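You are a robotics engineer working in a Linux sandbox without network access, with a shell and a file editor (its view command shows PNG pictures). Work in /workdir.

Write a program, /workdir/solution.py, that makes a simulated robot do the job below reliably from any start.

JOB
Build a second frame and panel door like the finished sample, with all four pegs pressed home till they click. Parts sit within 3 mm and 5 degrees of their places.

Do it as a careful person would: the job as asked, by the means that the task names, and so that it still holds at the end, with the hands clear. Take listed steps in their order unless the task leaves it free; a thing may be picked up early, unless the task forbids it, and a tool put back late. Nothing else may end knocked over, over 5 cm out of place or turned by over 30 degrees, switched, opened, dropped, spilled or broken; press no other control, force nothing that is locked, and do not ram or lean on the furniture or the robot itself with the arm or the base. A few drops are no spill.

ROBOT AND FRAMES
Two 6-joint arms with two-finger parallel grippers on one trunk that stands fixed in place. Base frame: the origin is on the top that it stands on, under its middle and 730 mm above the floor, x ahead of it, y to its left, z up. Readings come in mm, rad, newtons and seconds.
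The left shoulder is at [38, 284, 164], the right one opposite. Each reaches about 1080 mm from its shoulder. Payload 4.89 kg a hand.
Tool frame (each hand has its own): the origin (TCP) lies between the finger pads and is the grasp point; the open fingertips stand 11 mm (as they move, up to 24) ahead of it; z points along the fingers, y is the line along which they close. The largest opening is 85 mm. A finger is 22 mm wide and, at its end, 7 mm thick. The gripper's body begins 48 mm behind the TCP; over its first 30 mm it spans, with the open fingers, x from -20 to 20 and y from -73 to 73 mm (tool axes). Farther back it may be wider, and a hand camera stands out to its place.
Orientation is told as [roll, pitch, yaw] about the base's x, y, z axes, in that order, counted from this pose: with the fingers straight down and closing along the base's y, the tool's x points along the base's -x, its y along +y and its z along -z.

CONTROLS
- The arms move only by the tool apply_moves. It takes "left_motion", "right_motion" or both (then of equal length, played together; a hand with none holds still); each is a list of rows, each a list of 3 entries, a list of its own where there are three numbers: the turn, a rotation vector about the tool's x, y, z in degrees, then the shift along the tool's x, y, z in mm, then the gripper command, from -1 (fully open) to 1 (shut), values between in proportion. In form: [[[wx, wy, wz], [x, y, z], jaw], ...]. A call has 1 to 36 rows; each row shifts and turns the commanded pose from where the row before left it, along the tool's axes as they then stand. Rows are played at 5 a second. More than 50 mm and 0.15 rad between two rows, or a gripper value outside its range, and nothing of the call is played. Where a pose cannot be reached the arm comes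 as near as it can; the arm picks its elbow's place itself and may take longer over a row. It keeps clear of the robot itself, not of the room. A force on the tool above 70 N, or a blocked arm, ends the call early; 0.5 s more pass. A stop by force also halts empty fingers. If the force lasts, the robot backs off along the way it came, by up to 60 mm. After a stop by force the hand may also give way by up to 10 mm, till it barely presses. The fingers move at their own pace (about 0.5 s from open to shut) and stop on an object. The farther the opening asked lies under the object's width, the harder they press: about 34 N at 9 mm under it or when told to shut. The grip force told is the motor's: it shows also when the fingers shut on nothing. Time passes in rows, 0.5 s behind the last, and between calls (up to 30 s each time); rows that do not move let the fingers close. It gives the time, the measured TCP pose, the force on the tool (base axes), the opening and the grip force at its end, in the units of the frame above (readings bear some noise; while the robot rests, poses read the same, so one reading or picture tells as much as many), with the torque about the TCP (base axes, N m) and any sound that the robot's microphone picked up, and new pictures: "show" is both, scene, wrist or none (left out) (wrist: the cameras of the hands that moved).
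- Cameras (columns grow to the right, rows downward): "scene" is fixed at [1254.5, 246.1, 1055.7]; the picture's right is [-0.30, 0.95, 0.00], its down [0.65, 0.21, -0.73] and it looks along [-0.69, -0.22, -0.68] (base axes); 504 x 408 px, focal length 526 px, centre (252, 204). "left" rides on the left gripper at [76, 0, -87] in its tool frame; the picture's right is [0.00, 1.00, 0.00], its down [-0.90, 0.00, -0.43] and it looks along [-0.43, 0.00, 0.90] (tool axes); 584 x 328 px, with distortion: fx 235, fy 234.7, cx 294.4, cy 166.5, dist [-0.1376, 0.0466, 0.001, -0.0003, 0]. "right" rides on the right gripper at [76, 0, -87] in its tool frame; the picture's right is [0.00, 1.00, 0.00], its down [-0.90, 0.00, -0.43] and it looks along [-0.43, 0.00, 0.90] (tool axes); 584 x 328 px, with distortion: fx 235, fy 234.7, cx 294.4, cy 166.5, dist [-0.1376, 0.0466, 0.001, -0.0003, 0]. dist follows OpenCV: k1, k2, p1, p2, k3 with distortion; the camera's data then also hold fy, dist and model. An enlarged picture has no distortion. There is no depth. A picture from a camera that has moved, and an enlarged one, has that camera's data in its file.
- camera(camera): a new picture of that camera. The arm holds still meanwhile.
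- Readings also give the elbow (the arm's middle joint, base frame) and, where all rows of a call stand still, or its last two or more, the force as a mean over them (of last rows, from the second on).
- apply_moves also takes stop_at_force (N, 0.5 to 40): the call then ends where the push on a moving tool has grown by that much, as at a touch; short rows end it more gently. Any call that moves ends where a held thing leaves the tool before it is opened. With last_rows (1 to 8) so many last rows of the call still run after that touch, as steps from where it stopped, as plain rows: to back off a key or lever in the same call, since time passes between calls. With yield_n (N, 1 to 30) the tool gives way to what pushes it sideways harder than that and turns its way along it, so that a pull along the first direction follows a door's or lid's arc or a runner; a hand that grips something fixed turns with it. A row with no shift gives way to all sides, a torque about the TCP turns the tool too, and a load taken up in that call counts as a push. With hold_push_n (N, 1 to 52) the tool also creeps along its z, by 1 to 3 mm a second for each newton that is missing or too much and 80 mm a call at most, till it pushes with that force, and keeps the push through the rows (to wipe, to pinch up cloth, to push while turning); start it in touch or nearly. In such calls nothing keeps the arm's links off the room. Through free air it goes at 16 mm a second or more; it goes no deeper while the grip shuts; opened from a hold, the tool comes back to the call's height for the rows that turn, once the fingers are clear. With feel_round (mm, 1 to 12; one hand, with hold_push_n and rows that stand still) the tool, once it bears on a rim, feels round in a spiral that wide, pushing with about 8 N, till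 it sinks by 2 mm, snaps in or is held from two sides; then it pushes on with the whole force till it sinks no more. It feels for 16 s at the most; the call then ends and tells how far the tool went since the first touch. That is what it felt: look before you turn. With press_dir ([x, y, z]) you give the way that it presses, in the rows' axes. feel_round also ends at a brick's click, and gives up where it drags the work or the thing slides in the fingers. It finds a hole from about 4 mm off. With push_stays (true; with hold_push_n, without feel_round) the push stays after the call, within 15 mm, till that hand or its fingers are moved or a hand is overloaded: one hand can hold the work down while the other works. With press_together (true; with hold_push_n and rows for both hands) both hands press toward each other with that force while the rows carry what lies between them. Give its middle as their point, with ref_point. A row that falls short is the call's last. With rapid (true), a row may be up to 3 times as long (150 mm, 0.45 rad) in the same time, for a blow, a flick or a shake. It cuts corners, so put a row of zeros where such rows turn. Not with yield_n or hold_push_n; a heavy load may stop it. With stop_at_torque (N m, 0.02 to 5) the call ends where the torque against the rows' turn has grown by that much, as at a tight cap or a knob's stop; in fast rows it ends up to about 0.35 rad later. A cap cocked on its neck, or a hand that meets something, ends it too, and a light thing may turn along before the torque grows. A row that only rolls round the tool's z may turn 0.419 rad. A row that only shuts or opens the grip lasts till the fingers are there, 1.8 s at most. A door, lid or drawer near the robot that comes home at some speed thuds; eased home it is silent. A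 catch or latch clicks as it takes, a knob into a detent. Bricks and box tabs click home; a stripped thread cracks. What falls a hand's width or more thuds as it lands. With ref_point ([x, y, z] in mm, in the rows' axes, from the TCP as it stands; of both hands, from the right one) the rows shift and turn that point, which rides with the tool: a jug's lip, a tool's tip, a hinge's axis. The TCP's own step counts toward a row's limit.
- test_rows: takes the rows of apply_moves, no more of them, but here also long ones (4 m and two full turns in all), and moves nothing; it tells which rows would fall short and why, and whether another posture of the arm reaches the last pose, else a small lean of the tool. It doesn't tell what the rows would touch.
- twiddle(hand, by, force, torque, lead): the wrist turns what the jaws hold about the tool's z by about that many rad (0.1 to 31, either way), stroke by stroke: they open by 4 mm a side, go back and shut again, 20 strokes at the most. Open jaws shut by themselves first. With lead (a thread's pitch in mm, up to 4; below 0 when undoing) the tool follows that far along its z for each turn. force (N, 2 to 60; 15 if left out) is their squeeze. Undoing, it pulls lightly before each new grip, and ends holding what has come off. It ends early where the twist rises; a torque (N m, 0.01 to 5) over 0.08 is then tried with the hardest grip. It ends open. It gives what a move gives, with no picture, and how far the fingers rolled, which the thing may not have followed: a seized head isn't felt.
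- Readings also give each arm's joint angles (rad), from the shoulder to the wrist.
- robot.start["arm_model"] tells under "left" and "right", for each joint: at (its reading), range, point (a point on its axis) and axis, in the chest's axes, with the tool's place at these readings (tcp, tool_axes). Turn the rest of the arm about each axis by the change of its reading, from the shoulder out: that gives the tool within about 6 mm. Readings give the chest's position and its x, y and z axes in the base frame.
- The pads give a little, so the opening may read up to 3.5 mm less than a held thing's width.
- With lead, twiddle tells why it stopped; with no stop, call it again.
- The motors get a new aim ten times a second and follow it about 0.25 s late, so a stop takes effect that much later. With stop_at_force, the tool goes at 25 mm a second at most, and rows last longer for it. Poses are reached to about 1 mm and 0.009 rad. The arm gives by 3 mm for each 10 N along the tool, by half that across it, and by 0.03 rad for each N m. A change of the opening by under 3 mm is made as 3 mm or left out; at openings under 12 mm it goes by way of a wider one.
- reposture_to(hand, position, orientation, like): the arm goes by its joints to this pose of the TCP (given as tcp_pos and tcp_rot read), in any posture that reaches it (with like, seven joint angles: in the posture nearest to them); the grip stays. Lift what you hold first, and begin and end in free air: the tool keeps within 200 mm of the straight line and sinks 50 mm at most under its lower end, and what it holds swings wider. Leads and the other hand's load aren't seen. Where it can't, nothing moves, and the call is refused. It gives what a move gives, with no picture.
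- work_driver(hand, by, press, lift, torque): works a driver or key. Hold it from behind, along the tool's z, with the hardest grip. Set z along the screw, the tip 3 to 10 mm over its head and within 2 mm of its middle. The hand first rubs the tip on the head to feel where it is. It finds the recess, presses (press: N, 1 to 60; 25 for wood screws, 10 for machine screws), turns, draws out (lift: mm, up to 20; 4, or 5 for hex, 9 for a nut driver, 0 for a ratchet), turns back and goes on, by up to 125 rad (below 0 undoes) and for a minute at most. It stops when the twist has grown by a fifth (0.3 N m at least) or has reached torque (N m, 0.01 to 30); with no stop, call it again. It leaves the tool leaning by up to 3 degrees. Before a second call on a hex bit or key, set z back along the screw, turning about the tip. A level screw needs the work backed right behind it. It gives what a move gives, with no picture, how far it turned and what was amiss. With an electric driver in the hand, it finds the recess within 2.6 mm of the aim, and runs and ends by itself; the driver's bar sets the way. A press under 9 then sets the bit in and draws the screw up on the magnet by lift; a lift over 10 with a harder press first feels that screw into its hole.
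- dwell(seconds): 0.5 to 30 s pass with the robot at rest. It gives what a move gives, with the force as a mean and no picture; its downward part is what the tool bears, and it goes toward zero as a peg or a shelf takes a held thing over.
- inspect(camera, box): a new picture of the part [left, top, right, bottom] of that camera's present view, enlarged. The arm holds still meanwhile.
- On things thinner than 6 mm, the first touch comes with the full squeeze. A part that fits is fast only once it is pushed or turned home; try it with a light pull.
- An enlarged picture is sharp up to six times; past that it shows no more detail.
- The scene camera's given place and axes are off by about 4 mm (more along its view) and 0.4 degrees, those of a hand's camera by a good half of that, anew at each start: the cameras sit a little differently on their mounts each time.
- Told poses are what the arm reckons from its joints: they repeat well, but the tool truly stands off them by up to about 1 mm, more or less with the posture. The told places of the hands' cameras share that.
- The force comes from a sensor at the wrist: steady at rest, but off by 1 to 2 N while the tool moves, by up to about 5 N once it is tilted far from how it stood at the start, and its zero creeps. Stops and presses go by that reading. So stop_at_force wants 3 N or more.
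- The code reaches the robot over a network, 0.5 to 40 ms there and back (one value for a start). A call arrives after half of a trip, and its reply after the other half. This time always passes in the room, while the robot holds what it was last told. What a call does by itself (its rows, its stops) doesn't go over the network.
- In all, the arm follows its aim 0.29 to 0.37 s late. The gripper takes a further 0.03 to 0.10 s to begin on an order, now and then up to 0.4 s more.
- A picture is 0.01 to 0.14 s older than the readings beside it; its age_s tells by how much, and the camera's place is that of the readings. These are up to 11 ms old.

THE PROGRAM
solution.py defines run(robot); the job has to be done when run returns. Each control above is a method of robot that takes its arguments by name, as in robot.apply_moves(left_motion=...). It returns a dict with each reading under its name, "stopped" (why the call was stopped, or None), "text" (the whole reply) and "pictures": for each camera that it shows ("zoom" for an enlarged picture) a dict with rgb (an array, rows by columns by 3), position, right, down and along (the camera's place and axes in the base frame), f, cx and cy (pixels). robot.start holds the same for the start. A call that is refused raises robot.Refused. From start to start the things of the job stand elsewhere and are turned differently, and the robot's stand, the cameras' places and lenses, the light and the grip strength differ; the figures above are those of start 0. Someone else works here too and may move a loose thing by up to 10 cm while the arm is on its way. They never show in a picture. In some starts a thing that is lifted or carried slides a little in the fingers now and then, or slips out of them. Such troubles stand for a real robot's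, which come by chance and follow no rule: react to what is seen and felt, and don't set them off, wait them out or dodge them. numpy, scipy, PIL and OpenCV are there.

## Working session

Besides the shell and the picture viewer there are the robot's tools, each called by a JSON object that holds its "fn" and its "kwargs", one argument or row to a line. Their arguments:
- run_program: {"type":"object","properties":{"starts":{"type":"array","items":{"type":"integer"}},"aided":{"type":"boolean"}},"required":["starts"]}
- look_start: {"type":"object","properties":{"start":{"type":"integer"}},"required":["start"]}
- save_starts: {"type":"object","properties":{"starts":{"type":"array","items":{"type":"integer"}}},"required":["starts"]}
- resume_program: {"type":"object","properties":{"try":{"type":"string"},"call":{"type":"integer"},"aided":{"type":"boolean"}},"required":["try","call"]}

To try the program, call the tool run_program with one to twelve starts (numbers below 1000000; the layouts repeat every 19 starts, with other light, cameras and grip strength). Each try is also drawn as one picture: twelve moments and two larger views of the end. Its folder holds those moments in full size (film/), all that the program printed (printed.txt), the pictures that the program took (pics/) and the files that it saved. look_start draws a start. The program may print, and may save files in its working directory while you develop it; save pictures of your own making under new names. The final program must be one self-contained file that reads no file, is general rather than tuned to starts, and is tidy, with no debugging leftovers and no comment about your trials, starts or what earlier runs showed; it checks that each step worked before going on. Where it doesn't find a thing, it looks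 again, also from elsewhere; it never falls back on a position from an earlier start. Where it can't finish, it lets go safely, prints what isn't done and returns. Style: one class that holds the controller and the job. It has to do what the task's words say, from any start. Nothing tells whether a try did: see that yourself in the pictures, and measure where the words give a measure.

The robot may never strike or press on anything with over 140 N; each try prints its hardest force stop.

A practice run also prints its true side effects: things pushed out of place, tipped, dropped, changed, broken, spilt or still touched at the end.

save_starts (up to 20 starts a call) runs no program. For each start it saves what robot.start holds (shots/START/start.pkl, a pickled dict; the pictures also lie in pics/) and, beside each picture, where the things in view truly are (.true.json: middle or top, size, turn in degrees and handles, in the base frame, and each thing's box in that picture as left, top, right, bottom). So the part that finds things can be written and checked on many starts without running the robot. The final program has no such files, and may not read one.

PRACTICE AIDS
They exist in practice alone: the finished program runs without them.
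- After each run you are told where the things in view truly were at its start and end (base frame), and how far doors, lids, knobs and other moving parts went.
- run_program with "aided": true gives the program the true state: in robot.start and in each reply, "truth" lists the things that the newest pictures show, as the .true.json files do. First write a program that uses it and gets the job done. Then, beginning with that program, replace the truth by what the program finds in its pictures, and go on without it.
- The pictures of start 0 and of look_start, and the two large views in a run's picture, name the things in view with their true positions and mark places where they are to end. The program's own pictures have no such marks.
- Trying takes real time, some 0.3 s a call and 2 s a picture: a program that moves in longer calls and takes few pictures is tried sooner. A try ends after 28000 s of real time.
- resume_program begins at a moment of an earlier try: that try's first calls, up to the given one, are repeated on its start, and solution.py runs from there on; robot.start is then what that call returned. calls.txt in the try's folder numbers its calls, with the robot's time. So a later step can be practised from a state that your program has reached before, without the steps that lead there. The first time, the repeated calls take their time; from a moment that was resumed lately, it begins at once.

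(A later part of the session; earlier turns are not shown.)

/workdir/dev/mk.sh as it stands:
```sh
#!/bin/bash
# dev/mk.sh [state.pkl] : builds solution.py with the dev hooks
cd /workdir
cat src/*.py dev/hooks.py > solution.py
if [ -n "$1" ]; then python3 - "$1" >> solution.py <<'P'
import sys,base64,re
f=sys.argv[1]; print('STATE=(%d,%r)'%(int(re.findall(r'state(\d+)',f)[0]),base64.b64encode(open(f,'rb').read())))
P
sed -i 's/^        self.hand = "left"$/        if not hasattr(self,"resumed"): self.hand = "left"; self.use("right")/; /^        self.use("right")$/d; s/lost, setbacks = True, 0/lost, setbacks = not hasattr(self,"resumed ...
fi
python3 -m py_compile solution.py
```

```bash
cd /workdir && cat src/30_arm.py src/40_scene.py
```

```text
    # ------------------------------------------------------------------ the arms

    def tool(self, yaw, pitch=0.0):
        """The tool's axes: a positive pitch swings the fingers toward the camera's side."""
        return self.turned(yaw, pitch) @ FINGERS_DOWN

    def pose(self, hand):
        rot = Rotation.from_euler("xyz", self.reply[f"{hand}_tcp_rot"]).as_matrix() @ FINGERS_DOWN
        return np.array(self.reply[f"{hand}_tcp_pos"], float) + self.bias[hand], rot

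    def opening(self):
        return self.reply[f"{self.hand}_opening"]

    def reach(self, hand, pos, rot):
        """What the arm has to spare at this pose (below zero if it must not go there), and its wrist's roll."""
        base, side = self.base[hand], SIDE[hand]
        x, y, z = (pos - 242 * rot[:, 2] - base).tolist()
        radius = math.hypot(x, y)
        if radius < 200:
            return -1.0, 0.0
        bearing = math.atan2(y, x) + side * math.asin(134 / radius)
        cos, sin = math.cos(bearing), math.sin(bearing)
        lean = math.atan2(rot[0, 2] * cos + rot[1, 2] * sin, -rot[2, 2])
        out, up = x * cos + y * sin - 100 * math.cos(lean), z - 100 * math.sin(lean)
        span = math.hypot(out, up)
        if not 130 < span < 810:
            return -1.0, 0.0
        lift = math.atan2(up, out) + math.acos((425 ** 2 + span ** 2 - 392 ** 2) / (850 * span))
        elbow = base[0] + 425 * math.cos(lift) * cos + min(0.0, 138 * side * sin)
        link = np.array([cos * math.cos(lean), sin * math.cos(lean), math.sin(lean)]) @ rot
        roll = math.degrees(math.atan2(-link[1], -link[0]))
        spare = min(810 - span, elbow - ELBOW_LIMIT, base[2] + up - 130, 3 * (168 - abs(roll)),
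                    math.hypot(*(pos - base)[:2]) - 150)
        return spare, roll

    def tall_things(self):
        """Boxes round the arms' feet, the post, the parked hand and the rack beyond the board's left end."""
        square = np.eye(3)
        tall = [(base * [1, 1, 0], square, np.array([68, 68, 230])) for base in self.base.values()]
        tall.append((np.zeros(3), square, np.array([35, 35, 900])))
        tall += [(self.aim[hand][0] + 170 * UP, square, np.array([110, 110, 200]))
                 for hand in self.parked if hand != self.hand]
        if self.board:
            tall.append((self.board.pos + self.board.rot @ [-160, 870, 0], self.board.rot, np.array([52, 300, 215])))
        return tall

    @staticmethod
    def box_points(boxes, count):
        grid = np.array(list(itertools.product(np.linspace(-1, 1, count), repeat=3)))
        return np.vstack([middle + (grid * half) @ rot.T for middle, rot, half in boxes])

    def hand_points(self, opening):
        """Points over the finger pads, and over the rest of the hand with its camera, in the tool's frame."""
        boxes = self.gripper_boxes(np.zeros(3), np.eye(3), opening)
        behind = [(np.array(middle), np.eye(3), np.array(half))
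                  for middle, half in (((81, 0, -98), (26, 24, 24)), ((0, 0, -190), (40, 40, 110)))]
        return self.box_points(boxes[1::3], 6), self.box_points(boxes[:1] + boxes[2::3] + boxes[3::3] + behind, 4)

    @staticmethod
    def between(start, goal, step, whole_turns=0, bulge=0.0, timing=0):
        """Poses from one pose to another; the turn comes early (timing 1), evenly (0) or late (-1)."""
        (first, axes), (last, end_axes) = start, goal
        change = axes.T @ end_axes
        tip = np.cross(UP, change[:, 2])
        swing = tip * math.acos(min(1.0, change[2, 2])) / max(np.linalg.norm(tip), 1e-9)
        twist = (Rotation.from_rotvec(-swing) * Rotation.from_matrix(change)).as_rotvec()[2] + 2 * math.pi * whole_turns
        count = math.ceil(max((np.linalg.norm(last - first) + 3 * bulge) / step,
                              (1 + abs(timing)) * (np.linalg.norm(swing) + abs(twist)) / 0.14, 1))
        shares = np.arange(1, count + 1)[:, None] / count
        turns = shares + timing * shares * (1 - shares)
        rots = axes @ (Rotation.from_rotvec(turns * swing) * Rotation.from_rotvec(turns * twist * UP)).as_matrix()
        return list(zip(first + shares * (last - first) + np.sin(math.pi * shares) * [bulge, 0, 0], rots))

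    def route(self, hand, start, goal, cargo=None):
        """Poses through free air that keep the arm, the hand and its cargo (points in its frame) clear; or None."""
        points = self.hand_points(self.jaw[hand])[1][::3]
        points = points if cargo is None else np.vstack([points, cargo])
        tall = self.tall_things()
        allowed = min([12.0] + [self.distance(pos + points @ rot.T, tall).min() - 2 for pos, rot in (start, goal)])
        spare = min(-25.0, self.reach(hand, *start)[0] - 1)
        for bulge, timing, turns in itertools.product((0, 60, 130), (0, -1, 1), (0, 1, -1)):
            poses = self.between(start, goal, 45 if cargo is None else 32, turns, bulge, timing)
            spares = [self.reach(hand, *pose)[0] for pose in poses]
            if min(spares) > spare and -1.0 not in spares and all(
                    self.distance(pos + points @ rot.T, tall).min() > allowed for pos, rot in poses):
                return poses
        return None

    def rows(self, poses):
        pos, rot = self.aim[self.hand]
        rows = []
        for new_pos, new_rot in poses:
            turn = np.degrees(Rotation.from_matrix(rot.T @ new_rot).as_rotvec())
            rows.append([turn.tolist(), ((new_pos - pos) @ rot).tolist(), 1 - 2 * self.jaw[self.hand] / 85])
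            pos, rot = new_pos, new_rot
        return rows

    def unobstructed(self, poses):
        """Whether the robot itself lets the working hand pass through these poses."""
        if all(np.linalg.norm((pos - base)[:2]) > 330 for pos, _ in poses for base in self.base.values()):
            return True
        stride = len(poses) // 30 + 1
        reply = self.robot.test_rows(**{f"{self.hand}_motion": self.rows(poses[::-stride][::-1])})
        return "fall short" not in reply["text"]

    def play(self, poses, **options):
        """Takes the working hand through these poses. Tells whether it got to the end unstopped."""
        hand = self.hand
        self.parked.discard(hand)
        rows = self.rows(poses + poses[-1:])
        for first in range(0, len(rows), 36):
            self.reply = self.robot.apply_moves(**{f"{hand}_motion": rows[first:first + 36]}, **options)
            if self.reply["stopped"]:
                self.aim[hand] = self.pose(hand)
                return False
        self.aim[hand] = poses[-1]
        return True

    def follow(self, poses):
        """Plays poses through free air, where nothing should stop the hand."""
        if not self.play(poses):
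            raise RuntimeError(f"a move was stopped: {self.reply['stopped']}")
        if np.linalg.norm(self.pose(self.hand)[0] - poses[-1][0]) > 8:
            self.aim[self.hand] = self.pose(self.hand)
            raise RuntimeError("the arm fell short")

    def move(self, pos, rot=None, step=25.0):
        start = self.aim[self.hand]
        self.follow(self.between(start, (pos, start[1] if rot is None else rot), step))

    def feel(self, pos, force, rot=None, step=2.0):
        """Moves straight on till it gets there or the push has grown by this force. Tells whether it got there."""
        start = self.aim[self.hand]
        return self.play(self.between(start, (pos, start[1] if rot is None else rot), step), stop_at_force=force)

    def trim(self, pos, rot):
        """Goes to a pose nearby, and takes out what the arm misses it by."""
        self.move(pos, rot)
        for _ in range(2):
            here = self.pose(self.hand)
            if np.linalg.norm(here[0] - pos) < 0.4 and self.angle_between(here[1], rot) < 0.25:
                break
            self.aim[self.hand] = here
            self.move(pos, rot)

    def set_jaw(self, opening):
        self.jaw[self.hand] = min(opening, 85.0)
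        self.reply = self.robot.apply_moves(**{f"{self.hand}_motion": self.rows([self.aim[self.hand]])})

    def rise(self):
        pos = self.aim[self.hand][0]
        if pos[2] < CLEAR_HEIGHT - 1:
            self.move(np.array([pos[0], pos[1], CLEAR_HEIGHT]), step=15.0)

    def travel(self, hand, pos, rot, then=()):
        """Takes a hand through free air to this pose, if it can get there and to the poses that follow."""
        self.use(hand)
        self.rise()
        if not self.load:
            self.jaw[hand] = 85.0
        poses = self.route(hand, self.aim[hand], (pos, rot), self.load and self.load.points)
        if poses is None or not self.unobstructed(poses + list(then)):
            return False
        self.follow(poses)
        return True

    def park(self):
        """Lifts the working hand high out of the other one's way."""
        hand, side = self.hand, SIDE[self.hand]
        if hand not in self.parked:
            rest = np.array([335.0, 170.0 * side, 555.0]), self.tool(-20 * side)
            if not self.travel(hand, *rest):
                if not (self.travel(hand, np.array([480.0, 200.0 * side, 250.0]), rest[1]) and self.travel(hand, *rest)):
                    raise RuntimeError("there is no way to the resting place")
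            self.parked.add(hand)

    def use(self, hand):
        if hand != self.hand:
            self.park()
            self.hand = hand

    # ------------------------------------------------------------------ looking

    def lens_of(self, hand, picture):
        """A hand camera's data, with its place and axes in the tool's frame."""
        pos, rot = self.pose(hand)
        return SimpleNamespace(place=(picture["position"] - pos) @ rot,
                               axes=np.array([picture["right"], picture["down"], picture["along"]]) @ rot,
                               f=picture["f"], centre=np.array([picture["cx"], picture["cy"]]),
                               dist=picture["dist"][:2], size=np.array(picture["rgb"].shape[1::-1]))

    def raw_pixels(self, hand, pos, rot, points):
        """Where points fall in the hand camera's own, distorted picture."""
        lens = self.lens[hand]
        local = ((points - pos) @ rot - lens.place) @ lens.axes.T
        flat = local[:, :2] / np.maximum(local[:, 2:], 1.0)
        square = np.minimum(np.sum(flat ** 2, axis=1, keepdims=True), 3.0)
        return lens.centre + lens.f * flat * (1 + lens.dist[0] * square + lens.dist[1] * square ** 2)

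    def snap(self, points, border=10.0):
        """An enlarged picture from the working hand that frames these points."""
        hand, size = self.hand, self.lens[self.hand].size
        pos, rot = self.pose(hand)
        padded = np.vstack([points + border * np.array([x, y, 0]) for x in (-1, 1) for y in (-1, 1)])
        pixels = np.clip(self.raw_pixels(hand, pos, rot, padded), 0, size)
        low, high = pixels.min(axis=0), pixels.max(axis=0)
        half = size / 2 * np.clip(np.max((high - low) / size), 0.2, 1.0)
        middle = np.clip((low + high) / 2, half, size - half)
        box = [round(float(edge)) for edge in (*(middle - half), *(middle + half))]
        picture = self.robot.inspect(camera=hand, box=box)["pictures"]["zoom"]
        return self.make_view(hand, picture, pos, rot, min(self.opening(), 85.0))

    def look(self, points, offset, hands=HANDS, border=10.0):
        """A view of these points from about this offset from their middle."""
        middle = (points.min(axis=0) + points.max(axis=0)) / 2
        options = []
        for hand in hands:
            roll_now = self.reach(hand, *self.aim[hand])[1]
            for yaw, pitch, shift in itertools.product(range(-180, 180, 30), (-12, 0, 13, 26, 42), (0, 50, 110)):
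                rot = self.tool(yaw, pitch)
                pos = middle + offset + [shift, 0, 0] - rot @ self.lens[hand].place
                spare, roll = self.reach(hand, pos, rot)
                if spare > 0 and pos[2] >= CLEAR_HEIGHT:
                    pixels = self.raw_pixels(hand, pos, rot, points) / self.lens[hand].size
                    outside = np.maximum(np.abs(pixels - [0.5, 0.35]) - [0.33, 0.3], 0).sum(axis=1).mean()
                    cost = 150 * outside + abs(roll - roll_now) / 90 + shift / 10 + 4 * (hand != self.hand)
                    options.append((cost + 10 / (spare + 5), hand, pos, rot))
        for _, hand, pos, rot in sorted(options, key=lambda option: option[0])[:25]:
            if self.clearance(pos, rot, 85.0, self.tall_things())[1] > 15 and self.travel(hand, pos, rot):
                return self.snap(points, border)
        raise RuntimeError("there is no place to look from")

    # ------------------------------------------------------------------ keeping track of things

    def others(self, *parts):
        return [thing for thing in self.things if all(thing is not part for part in parts)]

    def loose(self, *kinds):
        return [thing for thing in self.things if thing.kind in kinds and not thing.fitted]

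    def sweep(self, hand):
        """Four views from above that cover this hand's half of the table."""
        views, rot = [], self.tool(0, 25.5)
        for x, y in ((520, 110), (520, 390), (420, 380), (360, 110)):
            eye = np.array([x, SIDE[hand] * y, 430.0])
            if self.travel(hand, eye - rot @ self.lens[hand].place, rot):
                views.append(self.snap(eye * [1, 1, 0] + np.array([[-300, -250, 0], [80, 250, 0]]), 0.0))
        return views

    def find_wooden(self, views, known):
        """The door's parts that these views show and that are not known yet."""
        found = []
        for kinds, count in ((["stile"], 2), (["wide rail", "narrow rail"], 3), (["panel"], 2)):
            wanted = count - sum(thing.kind in kinds for thing in known)
            if wanted:
                found += self.find(views, kinds, wanted, *TABLE, known + found)
        return found

    def calibrate(self, views):
        """Measures how the working hand's camera sits, from views all round the parts that it has seen."""
        hand = self.hand
        handy = np.array([430.0, SIDE[hand] * 200.0, 0.0])
        seen = self.find(views, ["sample"], 1, *TABLE, []) if hand == "right" else []
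        seen += self.find_wooden(views, seen)
        good = [part for part in seen if part.kind in WOODEN and part.support > 0.7 and self.is_flat(part)]
        if not good:
            raise RuntimeError("no part shows clearly")
        middle = min(good, key=lambda part: np.linalg.norm(part.pos - handy)).pos
        middle = handy + np.clip(middle - handy, [-30, -120, 0], [60, 120, 0])
        region = middle + np.array(list(itertools.product((-130, 130), (-130, 130), [PART_MID])))
        around = []
        for yaw, pitch, height in ((-130, 0, 200), (-45, 0, 200), (45, 0, 200), (130, 0, 200), (90, 25, 260), (0, 0, 130)):
            if self.travel(hand, middle + height * UP, self.tool(yaw - 20 * SIDE[hand], pitch)):
                around.append(self.snap(region, 0.0))
        good = [part for part in good if np.linalg.norm(part.pos - middle) < 260]
        self.fit(good, around, self.without(seen, good), (7, 6, 5, 4, 3, 2, 1.5, 1.2), hand=hand)
        good = [part for part in good if part.support > 0.6]
        if len(around) < 4 or not good:
            self.mount[hand] = np.zeros(6)
            raise RuntimeError("the camera could not be calibrated")
        self.fit(good, around, self.without(seen, good), (1.2, 1, 0.8), hand=hand)

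    @staticmethod
    def without(things, these):
        return [thing for thing in things if all(thing is not one for one in these)]

    def survey(self):
        """Looks over the whole table and finds whatever is not where it was last seen."""
        views = []
        for hand in sorted(HANDS, key=lambda hand: hand != self.hand):
            own = self.sweep(hand)
            if not self.mount[hand].any():
                self.calibrate(own)
                for view in own:
                    self.remount(view)
            views += own
        known = [thing for thing in self.things if thing.kind not in WOODEN + ("peg",) or thing.fitted
                 or thing.kind != "peg" and self.refit(thing, views)]
        for kind in ("sample", "block"):
            if not any(thing.kind == kind for thing in known):
                known += self.find(views, [kind], 1, *TABLE, known[:0])
        known += self.find_wooden(views, [thing for thing in known if thing.kind != "board"])
        if not self.board:
            boards = self.candidates(views, "board", TABLE[0], (330, 800), 1)
            if not boards:
                raise RuntimeError("the board is not to be seen")
            board = self.fit(boards, views, (), (8, 5, 3, 2))
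            self.fence = self.find_fence(views, board, known)
            across = (self.fence.pos - board.pos) @ board.rot[:, 1]
            self.board = self.beside(board, "board", 0, across - FENCE_OFFSET, 0)
            self.fence = self.beside(self.board, "fence", 0, FENCE_OFFSET, 0)
            known += [self.board, self.fence]
        self.things = known
        self.add_pegs(views)

    def add_pegs(self, views):
        """Notes the pegs that these views show, as far as some are missing."""
        spots = sorted((spot for view in views for spot in self.dark_spots(view, self.things)), key=lambda s: -s.merit)
        tried = []
        for spot in spots:
            x, y, _ = (spot.pos - self.board.pos) @ self.board.rot
            near = [peg.pos for peg in self.things if peg.kind == "peg"]
            if len(near) == 4 or len(tried) == 10 or spot.merit < 0.12:
                break
            if -260 < x < 200 and abs(y) < 550 and all(np.linalg.norm((spot.pos - pos)[:2]) > 12 for pos in near + tried):
                tried.append(spot.pos)
                showing = [view for view in views if self.visible(view, spot.pos[None], [])[0]]
                peg = self.settle_peg(spot, showing, self.things)
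                if peg and all(np.linalg.norm(peg.pos - pos) > 8 for pos in near):
                    self.things.append(peg)

    def search_pegs(self):
        """Looks along the board from over its back edge and its middle, till a loose peg is known."""
        for x, y in itertools.product((-150, 0, 130), (-220, -60, 100, -380, 300, 460)):
            patch = self.board.pos + np.array([[x - 90, y - 100, 6], [x + 90, y + 100, 6]]) @ self.board.rot.T
            views = []
            for offset in ([-30, 40, 250], [10, -40, 250]):
                try:
                    views.append(self.look(patch, np.array(offset)))
                except RuntimeError:
                    continue
            self.add_pegs(views)
            if self.loose("peg"):
                return
        raise RuntimeError("no peg is to be seen")

    def refit(self, part, views, reaches=(4, 2.5, 1.5, 1, 1)):
        """Corrects a thing's pose from these views, if it is about where it was. Tells whether it is."""
        trial = self.fit([self.copy(part)], views, self.others(part), reaches)
        if part.kind == "peg":
            trial.support *= self.peg_cover(trial, views, self.others(part))
        part.support = trial.support
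        if trial.support > 0.55:
            part.pos, part.rot = trial.pos, trial.rot
        return trial.support > 0.55

    def refit_round(self, part, views):
        """Corrects the poses of the things next to a part."""
        for thing in self.others(part):
            if thing.kind != "peg" and self.distance(self.footprint(part), self.boxes([thing])).min() < 45:
                self.refit(thing, views, (2.5, 1.5, 1))

    def examine_peg(self, peg, hands=HANDS):
        """Measures a peg from two sides, also if it has rolled or been moved."""
        for reach, height in ((16, 175), (120, 260)):
            patch = peg.pos + np.array([[-reach, -reach, 0], [reach, reach, 0]])
            sides = [self.turned(self.heading(peg) + turn)[:, 0] * 0.3 * height + height * UP for turn in range(0, 360, 45)]
            body = peg.pos + np.outer(np.linspace(-14, 14, 5), peg.rot[:, 0])
            blocked = [self.hidden(body, peg.pos + side, self.boxes(self.others(peg))).sum() for side in sides]
            first = min(range(8), key=lambda n: blocked[n] + blocked[(n + 3) % 8] + 0.1 * (n % 4 != 1))
            views = [self.look(patch, sides[first], hands, 16.0)]
            views.append(self.look(patch, sides[(first + 3) % 8], [self.hand], 16.0))
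            self.refit_round(peg, views)
            spots = [spot for view in views for spot in self.dark_spots(view, self.others(peg))]
            for spot in sorted(spots, key=lambda spot: np.linalg.norm(spot.pos - peg.pos) / 60 - spot.merit)[:3]:
                found = self.settle_peg(spot, views, self.others(peg))
                if found and all(np.linalg.norm(found.pos - thing.pos) > 7 for thing in self.others(peg)):
                    peg.pos, peg.rot, peg.support = found.pos, found.rot, found.support
                    return
        self.things = self.others(peg)
        raise RuntimeError("a peg is not where it was seen")

    def relocate(self, part):
        """Finds a part again that is no longer quite where it was."""
        if part.kind == "peg":
            return self.examine_peg(part)
        patch = part.pos + np.array(list(itertools.product((-170, 170), (-200, 200), [0])))
        views = [self.look(patch, np.array([20, side, 350]), border=0.0) for side in (-40, 40)]
        known = [thing for thing in self.others(part) if thing.kind not in ("board", "fence")]
        found = self.find(views, [part.kind], 1, part.pos[:2], (260, 260), known)
        if not found or found[0].support < 0.6:
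            raise RuntimeError(f"a {part.kind} is not where it was seen")
        part.pos, part.rot, part.sided = found[0].pos, found[0].rot, found[0].sided

    def confirm(self, part):
        """Measures a part from where the hand is. Tells whether it is still about where it was."""
        views = [self.snap(self.extent([part]), 16.0)]
        self.refit_round(part, views)
        if self.refit(part, views) and part.support > 0.7:
            return True
        if part.kind != "peg":
            trial = self.settle(self.fit([self.copy(part)], views, self.others(part), (12, 9, 6)), views, self.others(part))
            if trial.support > max(part.support, 0.6):
                if part.kind != "stile" and trial.rot[:, 0] @ part.rot[:, 0] < 0:
                    trial.rot = trial.rot @ self.turned(180)
                part.pos, part.rot, part.support = trial.pos, trial.rot, trial.support
        return part.support > 0.55

    def find_groove(self, rail):
        """Looks at both sides of a wide rail, and turns its frame so that the groove faces +y."""
        contrasts = []
        for side in (1, -1):
            view = self.look(self.corners(self.boxes([rail])[0]), side * 125 * rail.rot[:, 1] + 185 * UP)
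            if not self.refit(rail, [view]):
                return self.relocate(rail)
            contrasts.append(self.groove_contrast(rail, view, side, self.others(rail)))
        if None not in contrasts and max(contrasts) > 1.8 * min(contrasts):
            rail.rot = rail.rot @ self.turned(0 if contrasts[0] > contrasts[1] else 180)
            rail.sided = True
```

```bash
cd /workdir && cat src/50_handle.py
```

```text
    # ------------------------------------------------------------------ handling things

    def grasp(self, rot, corner, width, spreads, cost):
        """A way to hold a thing, in its frame: the fingertips' lowest edge or corner lies at this point."""
        lean = rot[2, 0]
        pos = corner - self.fingertip(width) * rot[:, 2] + 11 * np.sign(lean) * (abs(lean) > 0.1) * rot[:, 0]
        return SimpleNamespace(pos=pos, rot=rot, width=width, spreads=spreads, cost=cost)

    def part_grasps(self, part, middle=0.0, slack=None):
        """Ways to take a wooden part across its width, near this point along it."""
        length, width, _ = KINDS[part.kind]["boxes"][0]
        depth = {"stile": -3.5, "panel": 4.4}.get(part.kind, -6.0)
        slack = length / 4 if slack is None else slack
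        return [self.grasp(self.tool(yaw, pitch), np.array([middle + share * slack - 11 * np.sign(pitch) * (-1) ** (yaw > 0), 0, depth]),
                           width, (22, 14, 8), abs(share) * slack / 15 + abs(pitch) / (4 if part.kind == "panel" else 8))
                for share in (0, -0.5, 0.5, -1, 1)[:5 if slack else 1] for yaw in (0, 180) for pitch in (0, -12, 12, -25, 25)]

    def peg_grasps(self, peg):
        """Ways to pick a peg up from above: across it, or from end to end where it lies close along something."""
        upright = abs(peg.rot[2, 0]) > 0.85
        options = []
        if upright:
            top = peg.pos - 7.5 * np.sign(peg.rot[2, 0]) * -peg.rot[:, 0]
            options = [(self.tool(yaw), top, 10, (14, 8), 0) for yaw in range(0, 360, 30)]
        for yaw, pitch in itertools.product((0, 180), (0, -20, 20, -35, 35) * (not upright)):
            rot = self.tool(self.heading(peg) + yaw, pitch)
            for along in (-9, -6, 3) if pitch else (-7, -12, -2, -19, 8, 15):
                low = peg.pos + along * peg.rot[:, 0]
                for depth in (3.4, 2.2, 6.0):
                    cost = abs(along + 8) / 5 + abs(pitch) / 10 + abs(depth - 3.4)
                    options.append((rot, low - depth * UP, 10, (14, 8, 5), cost))
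            rot = self.tool(self.heading(peg) + yaw + 90, pitch)
            for aside in ((0,) if pitch else (0, -4, 4, -7.5, 7.5)) if abs(peg.rot[2, 0]) < 0.25 else ():
                low = peg.pos + aside * peg.rot[:, 1] - 3.0 * UP
                options.append((rot, low, 33, (12, 7), 3 + abs(aside) / 4 + abs(pitch) / 10))
        grasps = [self.grasp(*option) for option in options]
        for grasp in grasps:
            grasp.pos, grasp.rot = (grasp.pos - peg.pos) @ peg.rot, peg.rot.T @ grasp.rot
        return grasps

    @staticmethod
    def holding(part, grasp):
        return part.pos + part.rot @ grasp.pos, part.rot @ grasp.rot

    def clearance(self, pos, rot, opening, obstacles):
        """The room round the pads (less the floor just under them) and round the rest of the hand."""
        pads, bulk = (pos + points @ rot.T for points in self.hand_points(opening))
        near = [box for box in obstacles if self.distance(pos, [box]) < 330]
        touch = min(self.distance(pads, near).min(), pads[:, 2].min())
        return touch if touch < 0.6 else self.distance(pads + 5 * UP, near).min(), self.distance(bulk, near).min()

    def spread(self, pose, grasp, obstacles):
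        """The best opening to come to or leave this grasp with, and what its want of room costs; or None."""
        choices = []
        for n, extra in enumerate((0,) + grasp.spreads):
            pads, bulk = self.clearance(*pose, min(grasp.width + extra, 85), obstacles)
            if pads > 0.8 and bulk > 3:
                choices.append((1.5 * max(0, 4 - pads) + max(0, 10 - bulk) / 3 + 0.8 * n, grasp.width + extra))
            elif n == 0:
                return None
            if n and choices and choices[-1][0] <= 0.8 * n:
                break
        return min(choices[1:], default=None)

    def plans(self, part, targets, grasps, hands=HANDS):
        """The ways to bring a part to one of these poses with one of these grasps, the best first."""
        obstacles = self.boxes(self.others(part)) + self.tall_things()
        options = []
        for hand, grasp in itertools.product(hands, grasps):
            pos, rot = self.holding(part, grasp)
            spare, roll = min(self.reach(hand, pos, rot), self.reach(hand, self.above(pos), rot))
            change = abs(roll - self.reach(hand, *self.aim[hand])[1]) / 200 + 3 * (hand != self.hand)
            for target in targets * (spare > 0):
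                pos, rot = self.holding(target, grasp)
                end_spare, end_roll = min(self.reach(hand, pos, rot), self.reach(hand, self.above(pos), rot))
                if end_spare > 0:
                    cost = grasp.cost + change + abs(end_roll - roll) / 150 + 20 / (min(spare, end_spare) + 6)
                    options.append(SimpleNamespace(hand=hand, grasp=grasp, target=target, cost=cost))
        ready, spreads = [], {}
        for option in sorted(options, key=lambda option: option.cost) + [None]:
            while ready and (option is None or ready[0].cost <= option.cost):
                yield ready.pop(0)
            if option:
                ends = []
                for place in (part, option.target):
                    key = id(option.grasp), id(place)
                    if key not in spreads and None not in ends:
                        spreads[key] = self.spread(self.holding(place, option.grasp), option.grasp, obstacles)
                    ends.append(spreads.get(key))
                if None not in ends:
                    option.cost += ends[0][0] + ends[1][0] - 1.6
                    option.wide, option.release = ends[0][1], ends[1][1]
                    ready = sorted(ready + [option], key=lambda option: option.cost)

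    @staticmethod
    def above(pos):
        return np.array([pos[0], pos[1], max(CLEAR_HEIGHT, pos[2] + 45)])

    def cargo(self, part, grasp):
        """A held part's points in the tool's frame."""
        pos, rot = self.holding(part, grasp)
        return (self.footprint(part)[::3] - pos) @ rot

    def approach(self, part, targets, grasps, hands=HANDS):
        """Brings a hand over a part, by the best plan that the robot can follow. Gives that plan."""
        for plan in itertools.islice(self.plans(part, targets, grasps, hands), 30):
            pick, place = self.holding(part, plan.grasp), self.holding(plan.target, plan.grasp)
            over = self.above(pick[0]), pick[1]
            onward = self.route(plan.hand, over, (self.above(place[0]), place[1]), self.cargo(part, plan.grasp))
            if onward and self.travel(plan.hand, *over, then=[pick, over] + onward + [place]):
                return plan
        raise RuntimeError(f"there is no way to take a {part.kind}")

    def take(self, part, targets, grasps):
        """Closes the jaws on a part, for a move to one of its targets. Both are functions, asked after each look."""
        for _ in range(5):
            plan = self.approach(part, targets(), grasps())
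            before = self.copy(part)
            if not self.confirm(part):
                self.relocate(part)
                continue
            if np.abs(self.extent([part]) - self.extent([before])).max() > 3:
                plan = self.approach(part, targets(), grasps())
            pos, rot = self.holding(part, plan.grasp)
            self.jaw[self.hand] = min(plan.wide, 85.0)
            nearby = [thing for thing in self.things if thing.kind != "board" and self.distance(pos, self.boxes([thing])) < 70]
            lowest = (pos + self.hand_points(plan.wide)[0] @ rot.T)[:, 2].min()
            lift = self.extent(nearby)[:, 2].max() + 7 - lowest
            self.move(pos + lift * UP, rot)
            before = self.copy(part)
            if not self.confirm(part) or np.abs(self.extent([part]) - self.extent([before])).max() > 4:
                self.relocate(part)
                continue
            pos, rot = self.holding(part, plan.grasp)
            self.trim(pos + lift * UP, rot)
            if not self.feel(pos, 5.0, step=3.0):
                short = self.pose(self.hand)[0][2] - pos[2]
                if short > 2.5:
                    self.rise()
                    self.relocate(part)
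                    continue
                self.move(pos + (short + 1.0) * UP)
            self.set_jaw(max(plan.grasp.width - 12, 0))
            if abs(self.opening() + 1 - plan.grasp.width) < 4:
                plan.part, plan.points = part, self.cargo(part, plan.grasp)
                self.load = plan
                return plan
            self.set_jaw(plan.wide)
            self.rise()
            self.relocate(part)
        raise RuntimeError(f"a {part.kind} could not be gripped")

    def release(self, opening):
        self.load = None
        self.set_jaw(opening)
        self.rise()

    def bring_over(self, plan):
        """Lifts the load, carries it over its target, and measures how it now sits in the jaws."""
        part, grasp = plan.part, plan.grasp
        pos, rot = self.holding(plan.target, grasp)
        if not self.travel(self.hand, self.above(pos), rot):
            raise RuntimeError(f"there is no way to carry a {part.kind}")
        return self.check_load(plan)

    def check_load(self, plan):
        """Measures how the load sits in the jaws and corrects the grasp. Gives by how much it has slid."""
        part, grasp = plan.part, plan.grasp
        if abs(self.opening() + 1 - grasp.width) > 4:
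            raise RuntimeError(f"a {part.kind} slipped out of the fingers")
        pos, rot = self.pose(self.hand)
        expected = self.new_part(part.kind, pos - rot @ grasp.rot.T @ grasp.pos, rot @ grasp.rot.T)
        views = [self.snap(self.extent([expected]))]
        reaches = (3, 2, 1.5, 1, 0.8, 0.8) if part.kind == "peg" else (9, 7, 5, 3, 2, 1.2, 1.2)
        held = self.fit([self.copy(expected)], views, (), reaches, free=True)
        if held.support < 0.55:
            return math.inf
        grasp.pos, grasp.rot = (pos - held.pos) @ held.rot, held.rot.T @ rot
        return np.abs(self.extent([held]) - self.extent([expected])).max()

    def carry(self, part, targets):
        """Picks a part up and lays it down at one of these poses."""
        is_peg = part.kind == "peg"
        plan = self.take(part, lambda: targets, lambda: self.peg_grasps(part) if is_peg else self.part_grasps(part))
        if is_peg:
            pos, rot = self.holding(plan.target, plan.grasp)
            if not self.travel(self.hand, self.above(pos), rot) or self.opening() < 4:
                raise RuntimeError("a peg slipped out of the fingers")
        else:
            self.bring_over(plan)
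        pos, rot = self.holding(plan.target, plan.grasp)
        self.move(pos + (12 if is_peg else 30) * UP, rot)
        self.feel(pos + 0.3 * UP, 5.0, step=3.0)
        self.release(plan.release)
        part.pos, part.rot = plan.target.pos.copy(), plan.target.rot.copy()
        if not self.confirm(part):
            self.relocate(part)

    def free_places(self, part, keep_off, wish):
        """Places on the board where a part can lie clear of everything, the nearest to this point first."""
        cell, board = 5.0, self.board
        local = np.stack(np.meshgrid(np.arange(-175, 176, cell), np.arange(-530, 531, cell), 13.0, indexing="ij"), -1)[:, :, 0]
        points = board.pos + local @ board.rot.T
        free = (self.distance(points, self.boxes(self.others(part, board)) + keep_off) > 8).astype(np.uint8)
        length, width, _ = np.max(KINDS[part.kind]["boxes"], axis=0)
        places = []
        for yaw in (180,) if part.kind == "peg" else (0, 90):
            room = (length + 24, 50) if part.kind == "peg" else (length + 6, width + (6 if part.kind == "panel" else 24))
            kernel = np.ones([int(side / cell) + 1 for side in (room[::-1] if yaw == 90 else room)], np.uint8)
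            fits = cv2.erode(free, kernel, borderType=cv2.BORDER_CONSTANT, borderValue=0)
            spare = np.minimum(cv2.distanceTransform(fits, cv2.DIST_L2, 3) * cell, 25)
            places += [(np.linalg.norm(points[i, j] - wish) - 6 * spare[i, j], points[i, j], yaw) for i, j in np.argwhere(fits)]
        chosen = []
        for _, point, yaw in sorted(places, key=lambda place: place[0]):
            if all(np.linalg.norm(point - other) > 60 for other, _ in chosen):
                chosen.append((point, yaw))
                yield self.part_at(part.kind, point, self.heading(board) + yaw)

    def laid_like(self, peg, place):
        """A peg's pose for laying it down at this place, as it slopes now, just over the board."""
        slope = min(max(-math.degrees(math.asin(peg.rot[2, 0])), -45), 45)
        height = BOARD_TOP + 5.2 + 13 * abs(math.sin(math.radians(slope - 3)))
        return self.new_part("peg", [place.pos[0], place.pos[1], height], self.turned(self.heading(place), slope))

    def put_aside(self, part, keep_off, wish=None):
        """Moves a loose thing to a free place on the board, outside these boxes."""
        if part.kind == "peg":
            self.examine_peg(part)
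        for place in itertools.islice(self.free_places(part, keep_off, part.pos if wish is None else wish), 8):
            if part.kind == "peg":
                targets, grasps = [self.laid_like(part, place)], self.peg_grasps(part)
            else:
                targets, grasps = [place, self.beside(place, part.kind, 0, 0, 180)], self.part_grasps(part)
            if next(self.plans(part, targets, grasps), None):
                return self.carry(part, targets)
        raise RuntimeError(f"a {part.kind} cannot be moved aside")
```

```bash
cd /workdir && cat src/60_job.py
```

```text
    # ------------------------------------------------------------------ the frame and the panels

    def places(self, slot, gap=0.0):
        """The poses that a part may have in this slot, or this far out of it."""
        if slot == "first stile":
            stile = self.door.get(slot)
            return [self.beside(self.fence, "stile", 0, 30 + gap, 0)] if stile is None else [stile]
        kind, x, y, headings, _, _ = SLOTS[slot]
        return [self.beside(self.door["first stile"], kind, x, y + gap, yaw) for yaw in headings]

    def misfit(self, part, slot):
        """How far a part is out of a slot, and how far the worse of its ends is to one side."""
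        place = max(self.places(slot), key=lambda place: np.sum(place.rot * part.rot))
        half = KINDS[part.kind]["boxes"][-1][0] / 2
        offs = np.array([part.pos - place.pos + end * half * (part.rot[:, 0] - place.rot[:, 0]) for end in (-1, 1)])
        offs = offs @ self.fence.rot
        if slot == "first stile":
            return offs[:, 1].max(), max(abs(offs[:, 0].mean()) - 15, np.ptp(offs[:, 1]))
        return offs[:, 1].max(), max(np.abs(offs[:, 0]).max(), np.ptp(offs[:, 1]))

    def area(self, x_span, y_span):
        """A box over the board, from spans measured from the fence's middle."""
        middle = self.fence.pos + self.fence.rot @ [np.mean(x_span), np.mean(y_span), 0]
        return middle, self.fence.rot, np.array([np.ptp(x_span) / 2, np.ptp(y_span) / 2, 60])

    def lane(self, slot):
        """The box that a part and the fingers sweep on the way into a slot."""
        gap = 10.0 if slot == "first stile" else SLOTS[slot][4]
        local = (self.extent(self.places(slot)[:1] + self.places(slot, gap)[:1]) - self.fence.pos) @ self.fence.rot
        low, high = local.min(axis=0), local.max(axis=0)
        aside, behind = (7, 16) if "stile" in slot else (6, 6) if "panel" in slot else (16, 6)
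        return self.area((low[0] - aside, high[0] + aside), (low[1] - 4, high[1] + behind))

    def intruders(self, box, part):
        return [thing for thing in self.loose(*WOODEN, "peg")
                if thing is not part and self.distance(self.footprint(thing), [box]).min() < 0]

    def inspect_door(self):
        """Measures the door and all that lies on its part of the board."""
        zone = self.area((-150, 150), (-10, 310))
        view = self.look(self.corners(zone) * [1, 1, 0] + PART_MID * UP, 330 * UP, border=0.0)
        self.refit(self.fence, [view], (2, 1.2, 1))
        for part in [thing for thing in self.things if thing.kind in WOODEN]:
            shown = self.visible(view, self.footprint(part), []).mean()
            if shown > 0.7 and not self.refit(part, [view]) and not part.fitted:
                self.relocate(part)
        self.add_pegs([view])

    def make_room(self, box, part):
        """Moves loose things other than this part out of a box, and out of the whole work area if it can."""
        for _ in range(8):
            things = sorted(self.intruders(box, part), key=lambda thing: thing.kind == "peg")
            if not things:
                return
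            for thing, keep_off in itertools.product(things, (self.area((-165, 165), (-20, 385)), box)):
                try:
                    self.put_aside(thing, [keep_off, box])
                    break
                except RuntimeError:
                    if self.load or self.without([thing], self.things):
                        raise
        raise RuntimeError("the way into the door cannot be cleared")

    def clear_pegs(self):
        """Takes the pegs out of the work area while there is room round them."""
        self.inspect_door()
        for peg in self.intruders(self.area((-150, 150), (0, 240)), None):
            if peg.kind == "peg" and next(self.plans(peg, [peg], self.peg_grasps(peg)), None):
                self.put_aside(peg, [self.area((-165, 165), (-20, 385))])

    def slide(self, part, slot, end_gap):
        """Grips a part that lies before its slot and slides it in over the board, feeling for the way."""
        def grasps():
            entering = np.sign(part.rot[:, 0] @ self.fence.rot[:, 1])
            middle = {"stile": 0.0, "panel": 45.0}.get(part.kind, -30.0) * entering
            ways = self.part_grasps(part, middle, 0.0)
            for way in ways:
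                way.cost += 1.0 * ((part.rot @ way.rot)[:, 0] @ self.fence.rot[:, 1] > 0.5)
            return ways

        def target(gap):
            place = max(self.places(slot, gap), key=lambda place: np.sum(place.rot * part.rot))
            if slot == "first stile":
                place.pos += self.fence.rot[:, 0] * np.clip((part.pos - place.pos) @ self.fence.rot[:, 0], -12, 12)
            return place

        plan = self.take(part, lambda: [target(max(end_gap, 1.0))], grasps)
        pos, rot = self.pose(self.hand)
        datum = self.door.get("first stile", self.fence)
        view = self.snap(self.extent([part, target(0.0)]), 25.0)
        self.refit(part, [view], (2.5, 1.5, 1, 0.8))
        self.refit(datum, [view], (1.5, 1, 0.8))
        plan.grasp.pos, plan.grasp.rot = (pos - part.pos) @ part.rot - 0.8 * UP, part.rot.T @ rot
        self.aim[self.hand] = pos, rot
        gap, aside = self.misfit(part, slot)
        start = 0.0 if slot == "first stile" else SLOTS[slot][4] - 5
        if gap < start and aside > 2.5:
            self.feel(pos + (start - gap) * self.fence.rot[:, 1], 15.0)
            gap = start
        for shift in (0.0, 1.2, -1.2, 2.4, -2.4, 0.0):
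            sideways = shift * self.fence.rot[:, 0]
            pos, rot = self.holding(target(gap), plan.grasp)
            self.feel(pos + sideways, 12.0, rot, step=1.0)
            pos, rot = self.holding(target(end_gap), plan.grasp)
            self.feel(pos + sideways - (0 if end_gap else 1.5) * self.fence.rot[:, 1], 7.0, rot, step=2.5)
            gap = end_gap + (self.pose(self.hand)[0] - pos) @ self.fence.rot[:, 1]
            if gap < end_gap + 1.2:
                break
            gap += 2.5
            self.feel(self.aim[self.hand][0] + 2.5 * self.fence.rot[:, 1], 12.0)
        pos, rot = self.pose(self.hand)
        self.aim[self.hand] = pos, rot
        place = target(max(gap, 0.0))
        part.pos, part.rot = place.pos, place.rot
        self.release(plan.release)

    def shove(self, part, slot, along, force):
        """Pushes a part home with the side of the shut fingers, at this point along the fence from its middle."""
        outward, sideways = self.fence.rot[:, 1], self.fence.rot[:, 0]
        half = np.max((self.extent([part]) - part.pos) @ outward)
        contact = (half + 11) * outward + along * sideways + (14.5 + self.fingertip(0) - PART_MID) * UP
        start = part.pos + contact + 5 * outward
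        place = self.places(slot)[0].pos
        end = start + ((place + contact - start) @ outward - (0 if part.kind == "panel" else 6)) * outward
        options = [(hand, self.tool(self.heading(self.fence) + yaw)) for hand in HANDS for yaw in (90, -90)]
        for hand, rot in sorted(options, key=lambda option: (option[0] != self.hand, self.angle_between(option[1], self.aim[option[0]][1]))):
            if min(self.reach(hand, pos, rot)[0] for pos in (start, end, self.above(start))) > 0 and self.travel(hand, self.above(start), rot):
                self.jaw[hand] = 0.0
                self.move(start + 26 * UP)
                if not self.feel(start, 5.0, step=3.0):
                    raise RuntimeError("something lies behind the door")
                self.feel(end, force)
                self.move(self.aim[hand][0] + 4 * outward)
                gap = (self.pose(hand)[0] - 4 * outward - contact - place) @ outward
                part.pos = part.pos + (max(gap, 0) - (part.pos - place) @ outward) * outward
                return self.rise()
        raise RuntimeError(f"a {part.kind} cannot be reached to push it")

    def choose(self, slots):
        """The slot and loose part to go on with: one that lies before its slot, else the least hindered."""
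        def effort(pair):
            slot, part = pair
            gap, aside = self.misfit(part, slot)
            return 1000 * len(self.intruders(self.lane(slot), part)) + 500 * (aside > 6) + abs(gap) + aside

        pairs = [(slot, part) for slot in slots for part in self.loose(SLOTS[slot][0] if slot in SLOTS else "stile")]
        if not pairs:
            raise RuntimeError(f"the {slots[0]} is not to be seen")
        return min(pairs, key=effort)

    def fit_part(self, slots):
        """Fits a part into one of these slots."""
        slot, part = self.choose(slots)
        start_gap, end_gap = SLOTS[slot][4:] if slot in SLOTS else (7.0, 0.0)
        self.make_room(self.lane(slot), part)
        for attempt in range(8):
            gap, aside = self.misfit(part, slot)
            if not part.sided:
                self.find_groove(part)
                gap, aside = self.misfit(part, slot)
            if not (-4 < gap < start_gap + 10 and aside < 8 and self.is_flat(part)):
                self.carry(part, self.places(slot, start_gap))
            elif not part.sided:
                continue
            elif gap < 1.0 + 0.15 * attempt and aside < (2.6 if part.kind == "panel" else 1.2 + 0.2 * attempt):
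                part.fitted = True
                self.door[slot] = part
                return
            else:
                if gap > end_gap + 4 or not end_gap:
                    self.slide(part, slot, end_gap)
                if end_gap and self.misfit(part, slot)[0] < end_gap + 4:
                    for along in (0.0,) if part.kind == "panel" else (0.0, -100.0, 100.0):
                        self.shove(part, slot, along, 7.0 if part.kind == "panel" else 14.0)
                self.inspect_door()
        raise RuntimeError(f"the {slot} does not go home")

    # ------------------------------------------------------------------ the pegs

    def hole(self, name):
        """The middle of a peg hole's rim."""
        stile = self.door[name[0]]
        return stile.pos + stile.rot @ KINDS["stile"]["holes"][name[1]]

    def upright_in(self, name, depth):
        """The poses of a peg that stands this deep in a hole."""
        return [self.new_part("peg", self.hole(name) + (16.5 - depth) * UP, self.turned(yaw, 90)) for yaw in range(0, 360, 30)]

    def head_grasps(self, peg):
        """Ways to take a peg by its head so that it can be stood in a hole."""
        if peg.rot[2, 0] < -0.95:
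            return self.peg_grasps(peg)
        if abs(peg.rot[2, 0]) > 0.15 or abs(peg.pos[2] - KINDS["peg"]["mid"]) > 2:
            return []
        return [self.grasp(self.tool(180, 60), np.array([-7.8, 0, -3.8]), 10, (12,), 0)]

    def stand_peg(self, name):
        """Picks a loose peg up and stands it in this hole."""
        if not self.loose("peg"):
            self.search_pegs()

        def plan_for(peg):
            return next(self.plans(peg, self.upright_in(name, 10), self.head_grasps(peg)), None)

        def effort(peg):
            plan = next(self.plans(peg, [peg], self.peg_grasps(peg)), None)
            return -1 if plan_for(peg) else plan.cost if plan else 99

        peg = min(self.loose("peg"), key=effort)
        if not plan_for(peg):
            self.put_aside(peg, [self.area((-190, 190), (-60, 290))], self.fence.pos + self.fence.rot @ [30, -140, 0])
        self.examine_peg(peg)
        plan = self.take(peg, lambda: self.upright_in(name, 10), lambda: self.head_grasps(peg))
        self.bring_over(plan)
        spin = plan.target.rot
        stile = self.door[name[0]]
        pos, rot = self.holding(self.new_part("peg", self.hole(name) + 24.5 * UP, spin), plan.grasp)
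        self.move(pos, rot)
        self.check_load(plan)
        self.refit(stile, [self.snap(self.hole(name)[None], 35.0)], (1.5, 1, 0.8))
        pos, rot = self.holding(self.new_part("peg", self.hole(name) + 18.5 * UP, spin), plan.grasp)
        lengthwise = self.unit(rot[:, 0] * [1, 1, 0])
        for shift in (0.0, 1.8, -1.8, 3.6, -3.6):
            self.trim(pos + shift * lengthwise, rot)
            self.feel(pos + shift * lengthwise - 12 * UP, 4.0, step=1.0)
            depth = pos[2] - 2 - self.pose(self.hand)[0][2]
            if depth > 5:
                break
            self.move(self.aim[self.hand][0] + (depth + 2) * UP)
        else:
            raise RuntimeError("a peg does not find its hole")
        peg.pos, peg.rot, peg.fitted = self.hole(name) + (16.5 - depth) * UP, spin, True
        self.load = None
        self.set_jaw(plan.release)
        self.move(self.aim[self.hand][0] - 22 * rot[:, 2])
        self.rise()
        return peg

    def press_peg(self, name, peg):
        """Presses a standing peg home with the shut fingertips."""
        top = self.hole(name) + (28 + self.fingertip(0)) * UP
        options = [(hand, self.tool(yaw)) for hand in HANDS for yaw in range(-180, 180, 30)]
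        for hand, rot in sorted(options, key=lambda option: (option[0] != self.hand, self.angle_between(option[1], self.aim[option[0]][1]))):
            if self.reach(hand, self.above(top), rot)[0] > 10 and self.travel(hand, self.above(top), rot):
                break
        self.jaw[self.hand] = 0.0
        self.move(top + 4 * UP)
        self.feel(top - 20 * UP, 5.0)
        for force in (20, 35, 50):
            self.play([self.aim[self.hand]] * 6, hold_push_n=force)
            self.aim[self.hand] = self.pose(self.hand)
            if "click" in self.reply["text"]:
                break
        peg.pos[2] = self.pose(self.hand)[0][2] - self.fingertip(0) - 16.5
        self.rise()
        self.pegged.add(name)

    def fit_peg(self, name):
        self.press_peg(name, self.stand_peg(name))

    # ------------------------------------------------------------------ the job

    def missing(self):
        slots = [slot for slot in ("first stile", *SLOTS) if slot not in self.door]
        return slots, [name for name in PEG_HOLES if name not in self.pegged]

    def next_step(self):
        slots, holes = self.missing()
        if not slots:
            return self.fit_peg(holes[0])
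        if slots[0] == "first stile":
            self.clear_pegs()
        stage = slots[0].split()[-1]
        return self.fit_part([slot for slot in slots if slot.endswith(stage)] if stage != "stile" else slots[:1])

    def let_go(self):
        """Sets down whatever is held and lifts the hand clear."""
        if self.load:
            pos = self.aim[self.hand][0]
            if self.opening() > 4:
                self.feel(pos * [1, 1, 0] + 30 * UP, 4.0, step=3.0)
            self.release(self.load.grasp.width + 10)
        self.rise()

    def build(self):
        self.hand = "left"
        self.use("right")
        lost, setbacks = True, 0
        while any(self.missing()) and setbacks < 1:
            try:
                if lost:
                    self.let_go()
                    self.survey()
                lost = False
                self.next_step()
            except (RuntimeError, self.robot.Refused) as trouble:
                print(f"Setback: {trouble}")
                lost, setbacks = True, setbacks + 1
        self.let_go()
        self.park()
        slots, holes = self.missing()
        if slots or holes:
            print(f"Not done: {', '.join(slots + [f'{len(holes)} of the pegs'])}")


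def run(robot):
    DoorBuilder(robot).build()
```

```bash
cd /workdir && sed -i 's/for target in targets \* (spare > 0):/for target in targets if spare > 0 else ():/' src/50_handle.py && ls runs runs/010_start13 | head -80 && cat runs/010_start13/log.txt | tail -40 && tail -5 runs/010_start13/calls.txt
```

```text
runs:
002_start1
003_start0
004_start0
005_start13
006_start0
007_start1
007_start2
007_start3
007_start4
007_start5
007_start6
007_start7
007_start8
007_start9
008_start10
008_start11
008_start12
008_start13
008_start14
008_start15
008_start16
008_start17
008_start18
009_start11
010_start13
011_start13

runs/010_start13:
calls.txt
film
film.png
log.txt
pics
printed.txt
solution.py
state0042.pkl
v001.pkl
v002.pkl
v003.pkl
v004.pkl
v005.pkl
v006.pkl
v007.pkl
v008.pkl
v009.pkl
v010.pkl
v011.pkl
v012.pkl
v013.pkl
v014.pkl
v015.pkl
v016.pkl
v017.pkl
v018.pkl
v019.pkl
v020.pkl
v021.pkl
  42    76    <narrow rail 402.2 -173.3 22.0 y-90.2 s0.92> TRUE [402.0, -172.0, 22.0] y90.0 t0
  42    76    <panel 412.5 367.2 22.0 y-89.8 s0.90> TRUE [412.0, 368.0, 22.0] y90.0 t0
  42    76    <panel 214.7 306.8 22.0 y62.6 s0.84> TRUE [215.0, 308.0, 22.0] y63.0 t0
  42    76    <board 359.7 0.9 5.5 y-0.1 s0.00> 
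  42    76    <fence 359.6 -47.1 13.5 y-0.1 s0.00> 
  42    76    <peg 198.8 -149.0 17.3 y-24.1 t2.9 s0.92> 
  42    76    <peg 242.8 129.8 17.6 y147.4 t3.3 s0.76> 
  42    76    <peg 268.2 53.9 16.6 y-142.2 t1.2 s0.87> 
  42    76    <peg 267.1 -164.8 15.9 y170.2 t6.7 s0.86> 
  42    76  === STEP, state saved
  42    76  clear_pegs
  42    76      inspect_door
  44    84        snap 21 left eye [361.8 101.4 351.7] f329
  44    84    door <fence 359.7 -48.3 13.5 y-0.4 s0.58>
  44    84  Traceback (most recent call last):
  File "solution.py", line 1624, in run
    _main(b)
    ~~~~~^^^
  File "solution.py", line 1628, in _main
    def _main(b): b.build()
                  ~~~~~~~^^
  File "solution.py", line 1520, in build
    self.next_step()
    ~~~~~~~~~~~~~~^^
  File "solution.py", line 1603, in _next
    return _ns(self)
  File "solution.py", line 1497, in next_step
    self.clear_pegs()
    ~~~~~~~~~~~~~~~^^
  File "solution.py", line 1561, in w
    try: r=fn(self,*a,**k)
           ~~^^^^^^^^^^^^^
  File "solution.py", line 1293, in clear_pegs
    if peg.kind == "peg" and next(self.plans(peg, [peg], self.peg_grasps(peg)), None):
                                                         ~~~~~~~~~~~~~~~^^^^^
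  File "solution.py", line 1021, in peg_grasps
    for aside in ((0,) if pitch else (0, -4, 4, -7.5, 7.5)) * (abs(peg.rot[2, 0]) < 0.25):
                 ~~~~~~~~~~~~~~~~~~~~~~~~~~~~~~~~~~~~~~~~~~~^~~~~~~~~~~~~~~~~~~~~~~~~~~~~
TypeError: can't multiply sequence by non-int of type 'numpy.bool'

40 71.9 s inspect
41 75.7 s apply_moves
42 75.8 s inspect
43 92.7 s apply_moves
44 92.7 s inspect
```

```bash
cd /workdir && cat runs/011_start13/log.txt | tail -30; cat dev/off.py; cat runs/011_start13/calls.txt | tail -5
```

```text
  43    41  clear_pegs
  43    41      inspect_door
  45    43        snap 1 left eye [361.3 101.5 351.5] f328
  45    43    door <fence 360.0 -48.7 13.5 y-0.2 s0.71>
  45    43  Traceback (most recent call last):
  File "solution.py", line 1623, in run
    _main(b)
    ~~~~~^^^
  File "solution.py", line 1627, in _main
    def _main(b): b.build()
                  ~~~~~~~^^
  File "solution.py", line 1519, in build
    self.next_step()
    ~~~~~~~~~~~~~~^^
  File "solution.py", line 1602, in _next
    return _ns(self)
  File "solution.py", line 1497, in next_step
    self.clear_pegs()
    ~~~~~~~~~~~~~~~^^
  File "solution.py", line 1560, in w
    try: r=fn(self,*a,**k)
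           ~~^^^^^^^^^^^^^
  File "solution.py", line 1293, in clear_pegs
    if peg.kind == "peg" and next(self.plans(peg, [peg], self.peg_grasps(peg)), None):
                             ~~~~^^^^^^^^^^^^^^^^^^^^^^^^^^^^^^^^^^^^^^^^^^^^^^^^^^^^
  File "solution.py", line 1061, in plans
    for target in targets * (spare > 0):
                  ~~~~~~~~^~~~~~~~~~~~~
TypeError: can't multiply sequence by non-int of type 'numpy.bool'

import pickle,numpy as np,cv2,glob,time,sys,math
from PIL import Image
ns={}
exec(compile(''.join(open(f).read() for f in sorted(glob.glob('/workdir/src/*.py'))),'all','exec'),ns)
DB=ns['DoorBuilder']; KINDS=ns['KINDS']; UP=ns['UP']
H=('left','right')
def blank():
    b=DB.__new__(DB); b.balance={h:np.zeros(3,np.float32) for h in H}; b.mount={h:np.zeros(6) for h in H}; b.edge_tables={}; b.bias={h:np.zeros(3) for h in H}
    return b
def draw(b,view,parts,sc=1,others=()):
    im=cv2.resize(np.clip(view.rgb,0,255).astype(np.uint8),None,fx=sc,fy=sc,interpolation=cv2.INTER_CUBIC)
    for p in parts:
        P,N,g,c,_=b.edge_hits(p,view,list(parts)+list(others),1.5)
        grain=np.linalg.norm(p.pos-view.eye)/view.f
        for q,gg,cc in zip(b.project(view,P),g,c):
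            col=(0,255,0) if cc>.5 and abs(gg)<max(.6,1.3*grain) else (255,0,255)
            cv2.circle(im,tuple(int(round(x)) for x in (q+.5)*sc-.5),1,col,-1)
    m=cv2.resize(view.clear,None,fx=sc,fy=sc)==0; im[m]=im[m]//2+np.array([60,0,0],np.uint8)
    return im
def mont(ims,cols,name='/workdir/dev/m.png'):
    H=max(i.shape[0] for i in ims);W=max(i.shape[1] for i in ims); rows=-(-len(ims)//cols)
    M=np.zeros((rows*H,cols*W,3),np.uint8)
    for k,i in enumerate(ims): M[k//cols*H:k//cols*H+i.shape[0],k%cols*W:k%cols*W+i.shape[1]]=i
    Image.fromarray(M).save(name)
NAME={'stile':'stile','wide rail':'wide','narrow rail':'narrow','panel':'raised','sample':'sample','block':'peg block','peg':'dark peg','board':'parts board'}
def survey(i):
    b=blank(); D=pickle.load(open(f'/workdir/dev/data/s{i}.pkl','rb'))
    return b,[b.make_view(d['hand'],d['pic'],*d['pose'],85) for d in D]
41 75.7 s apply_moves
42 75.8 s inspect
43 76.8 s dwell
44 78.9 s apply_moves
45 78.9 s inspect
```

```bash
cd /workdir && dev/mk.sh runs/010_start13/state0042.pkl && echo ok
```

```text
ok
```

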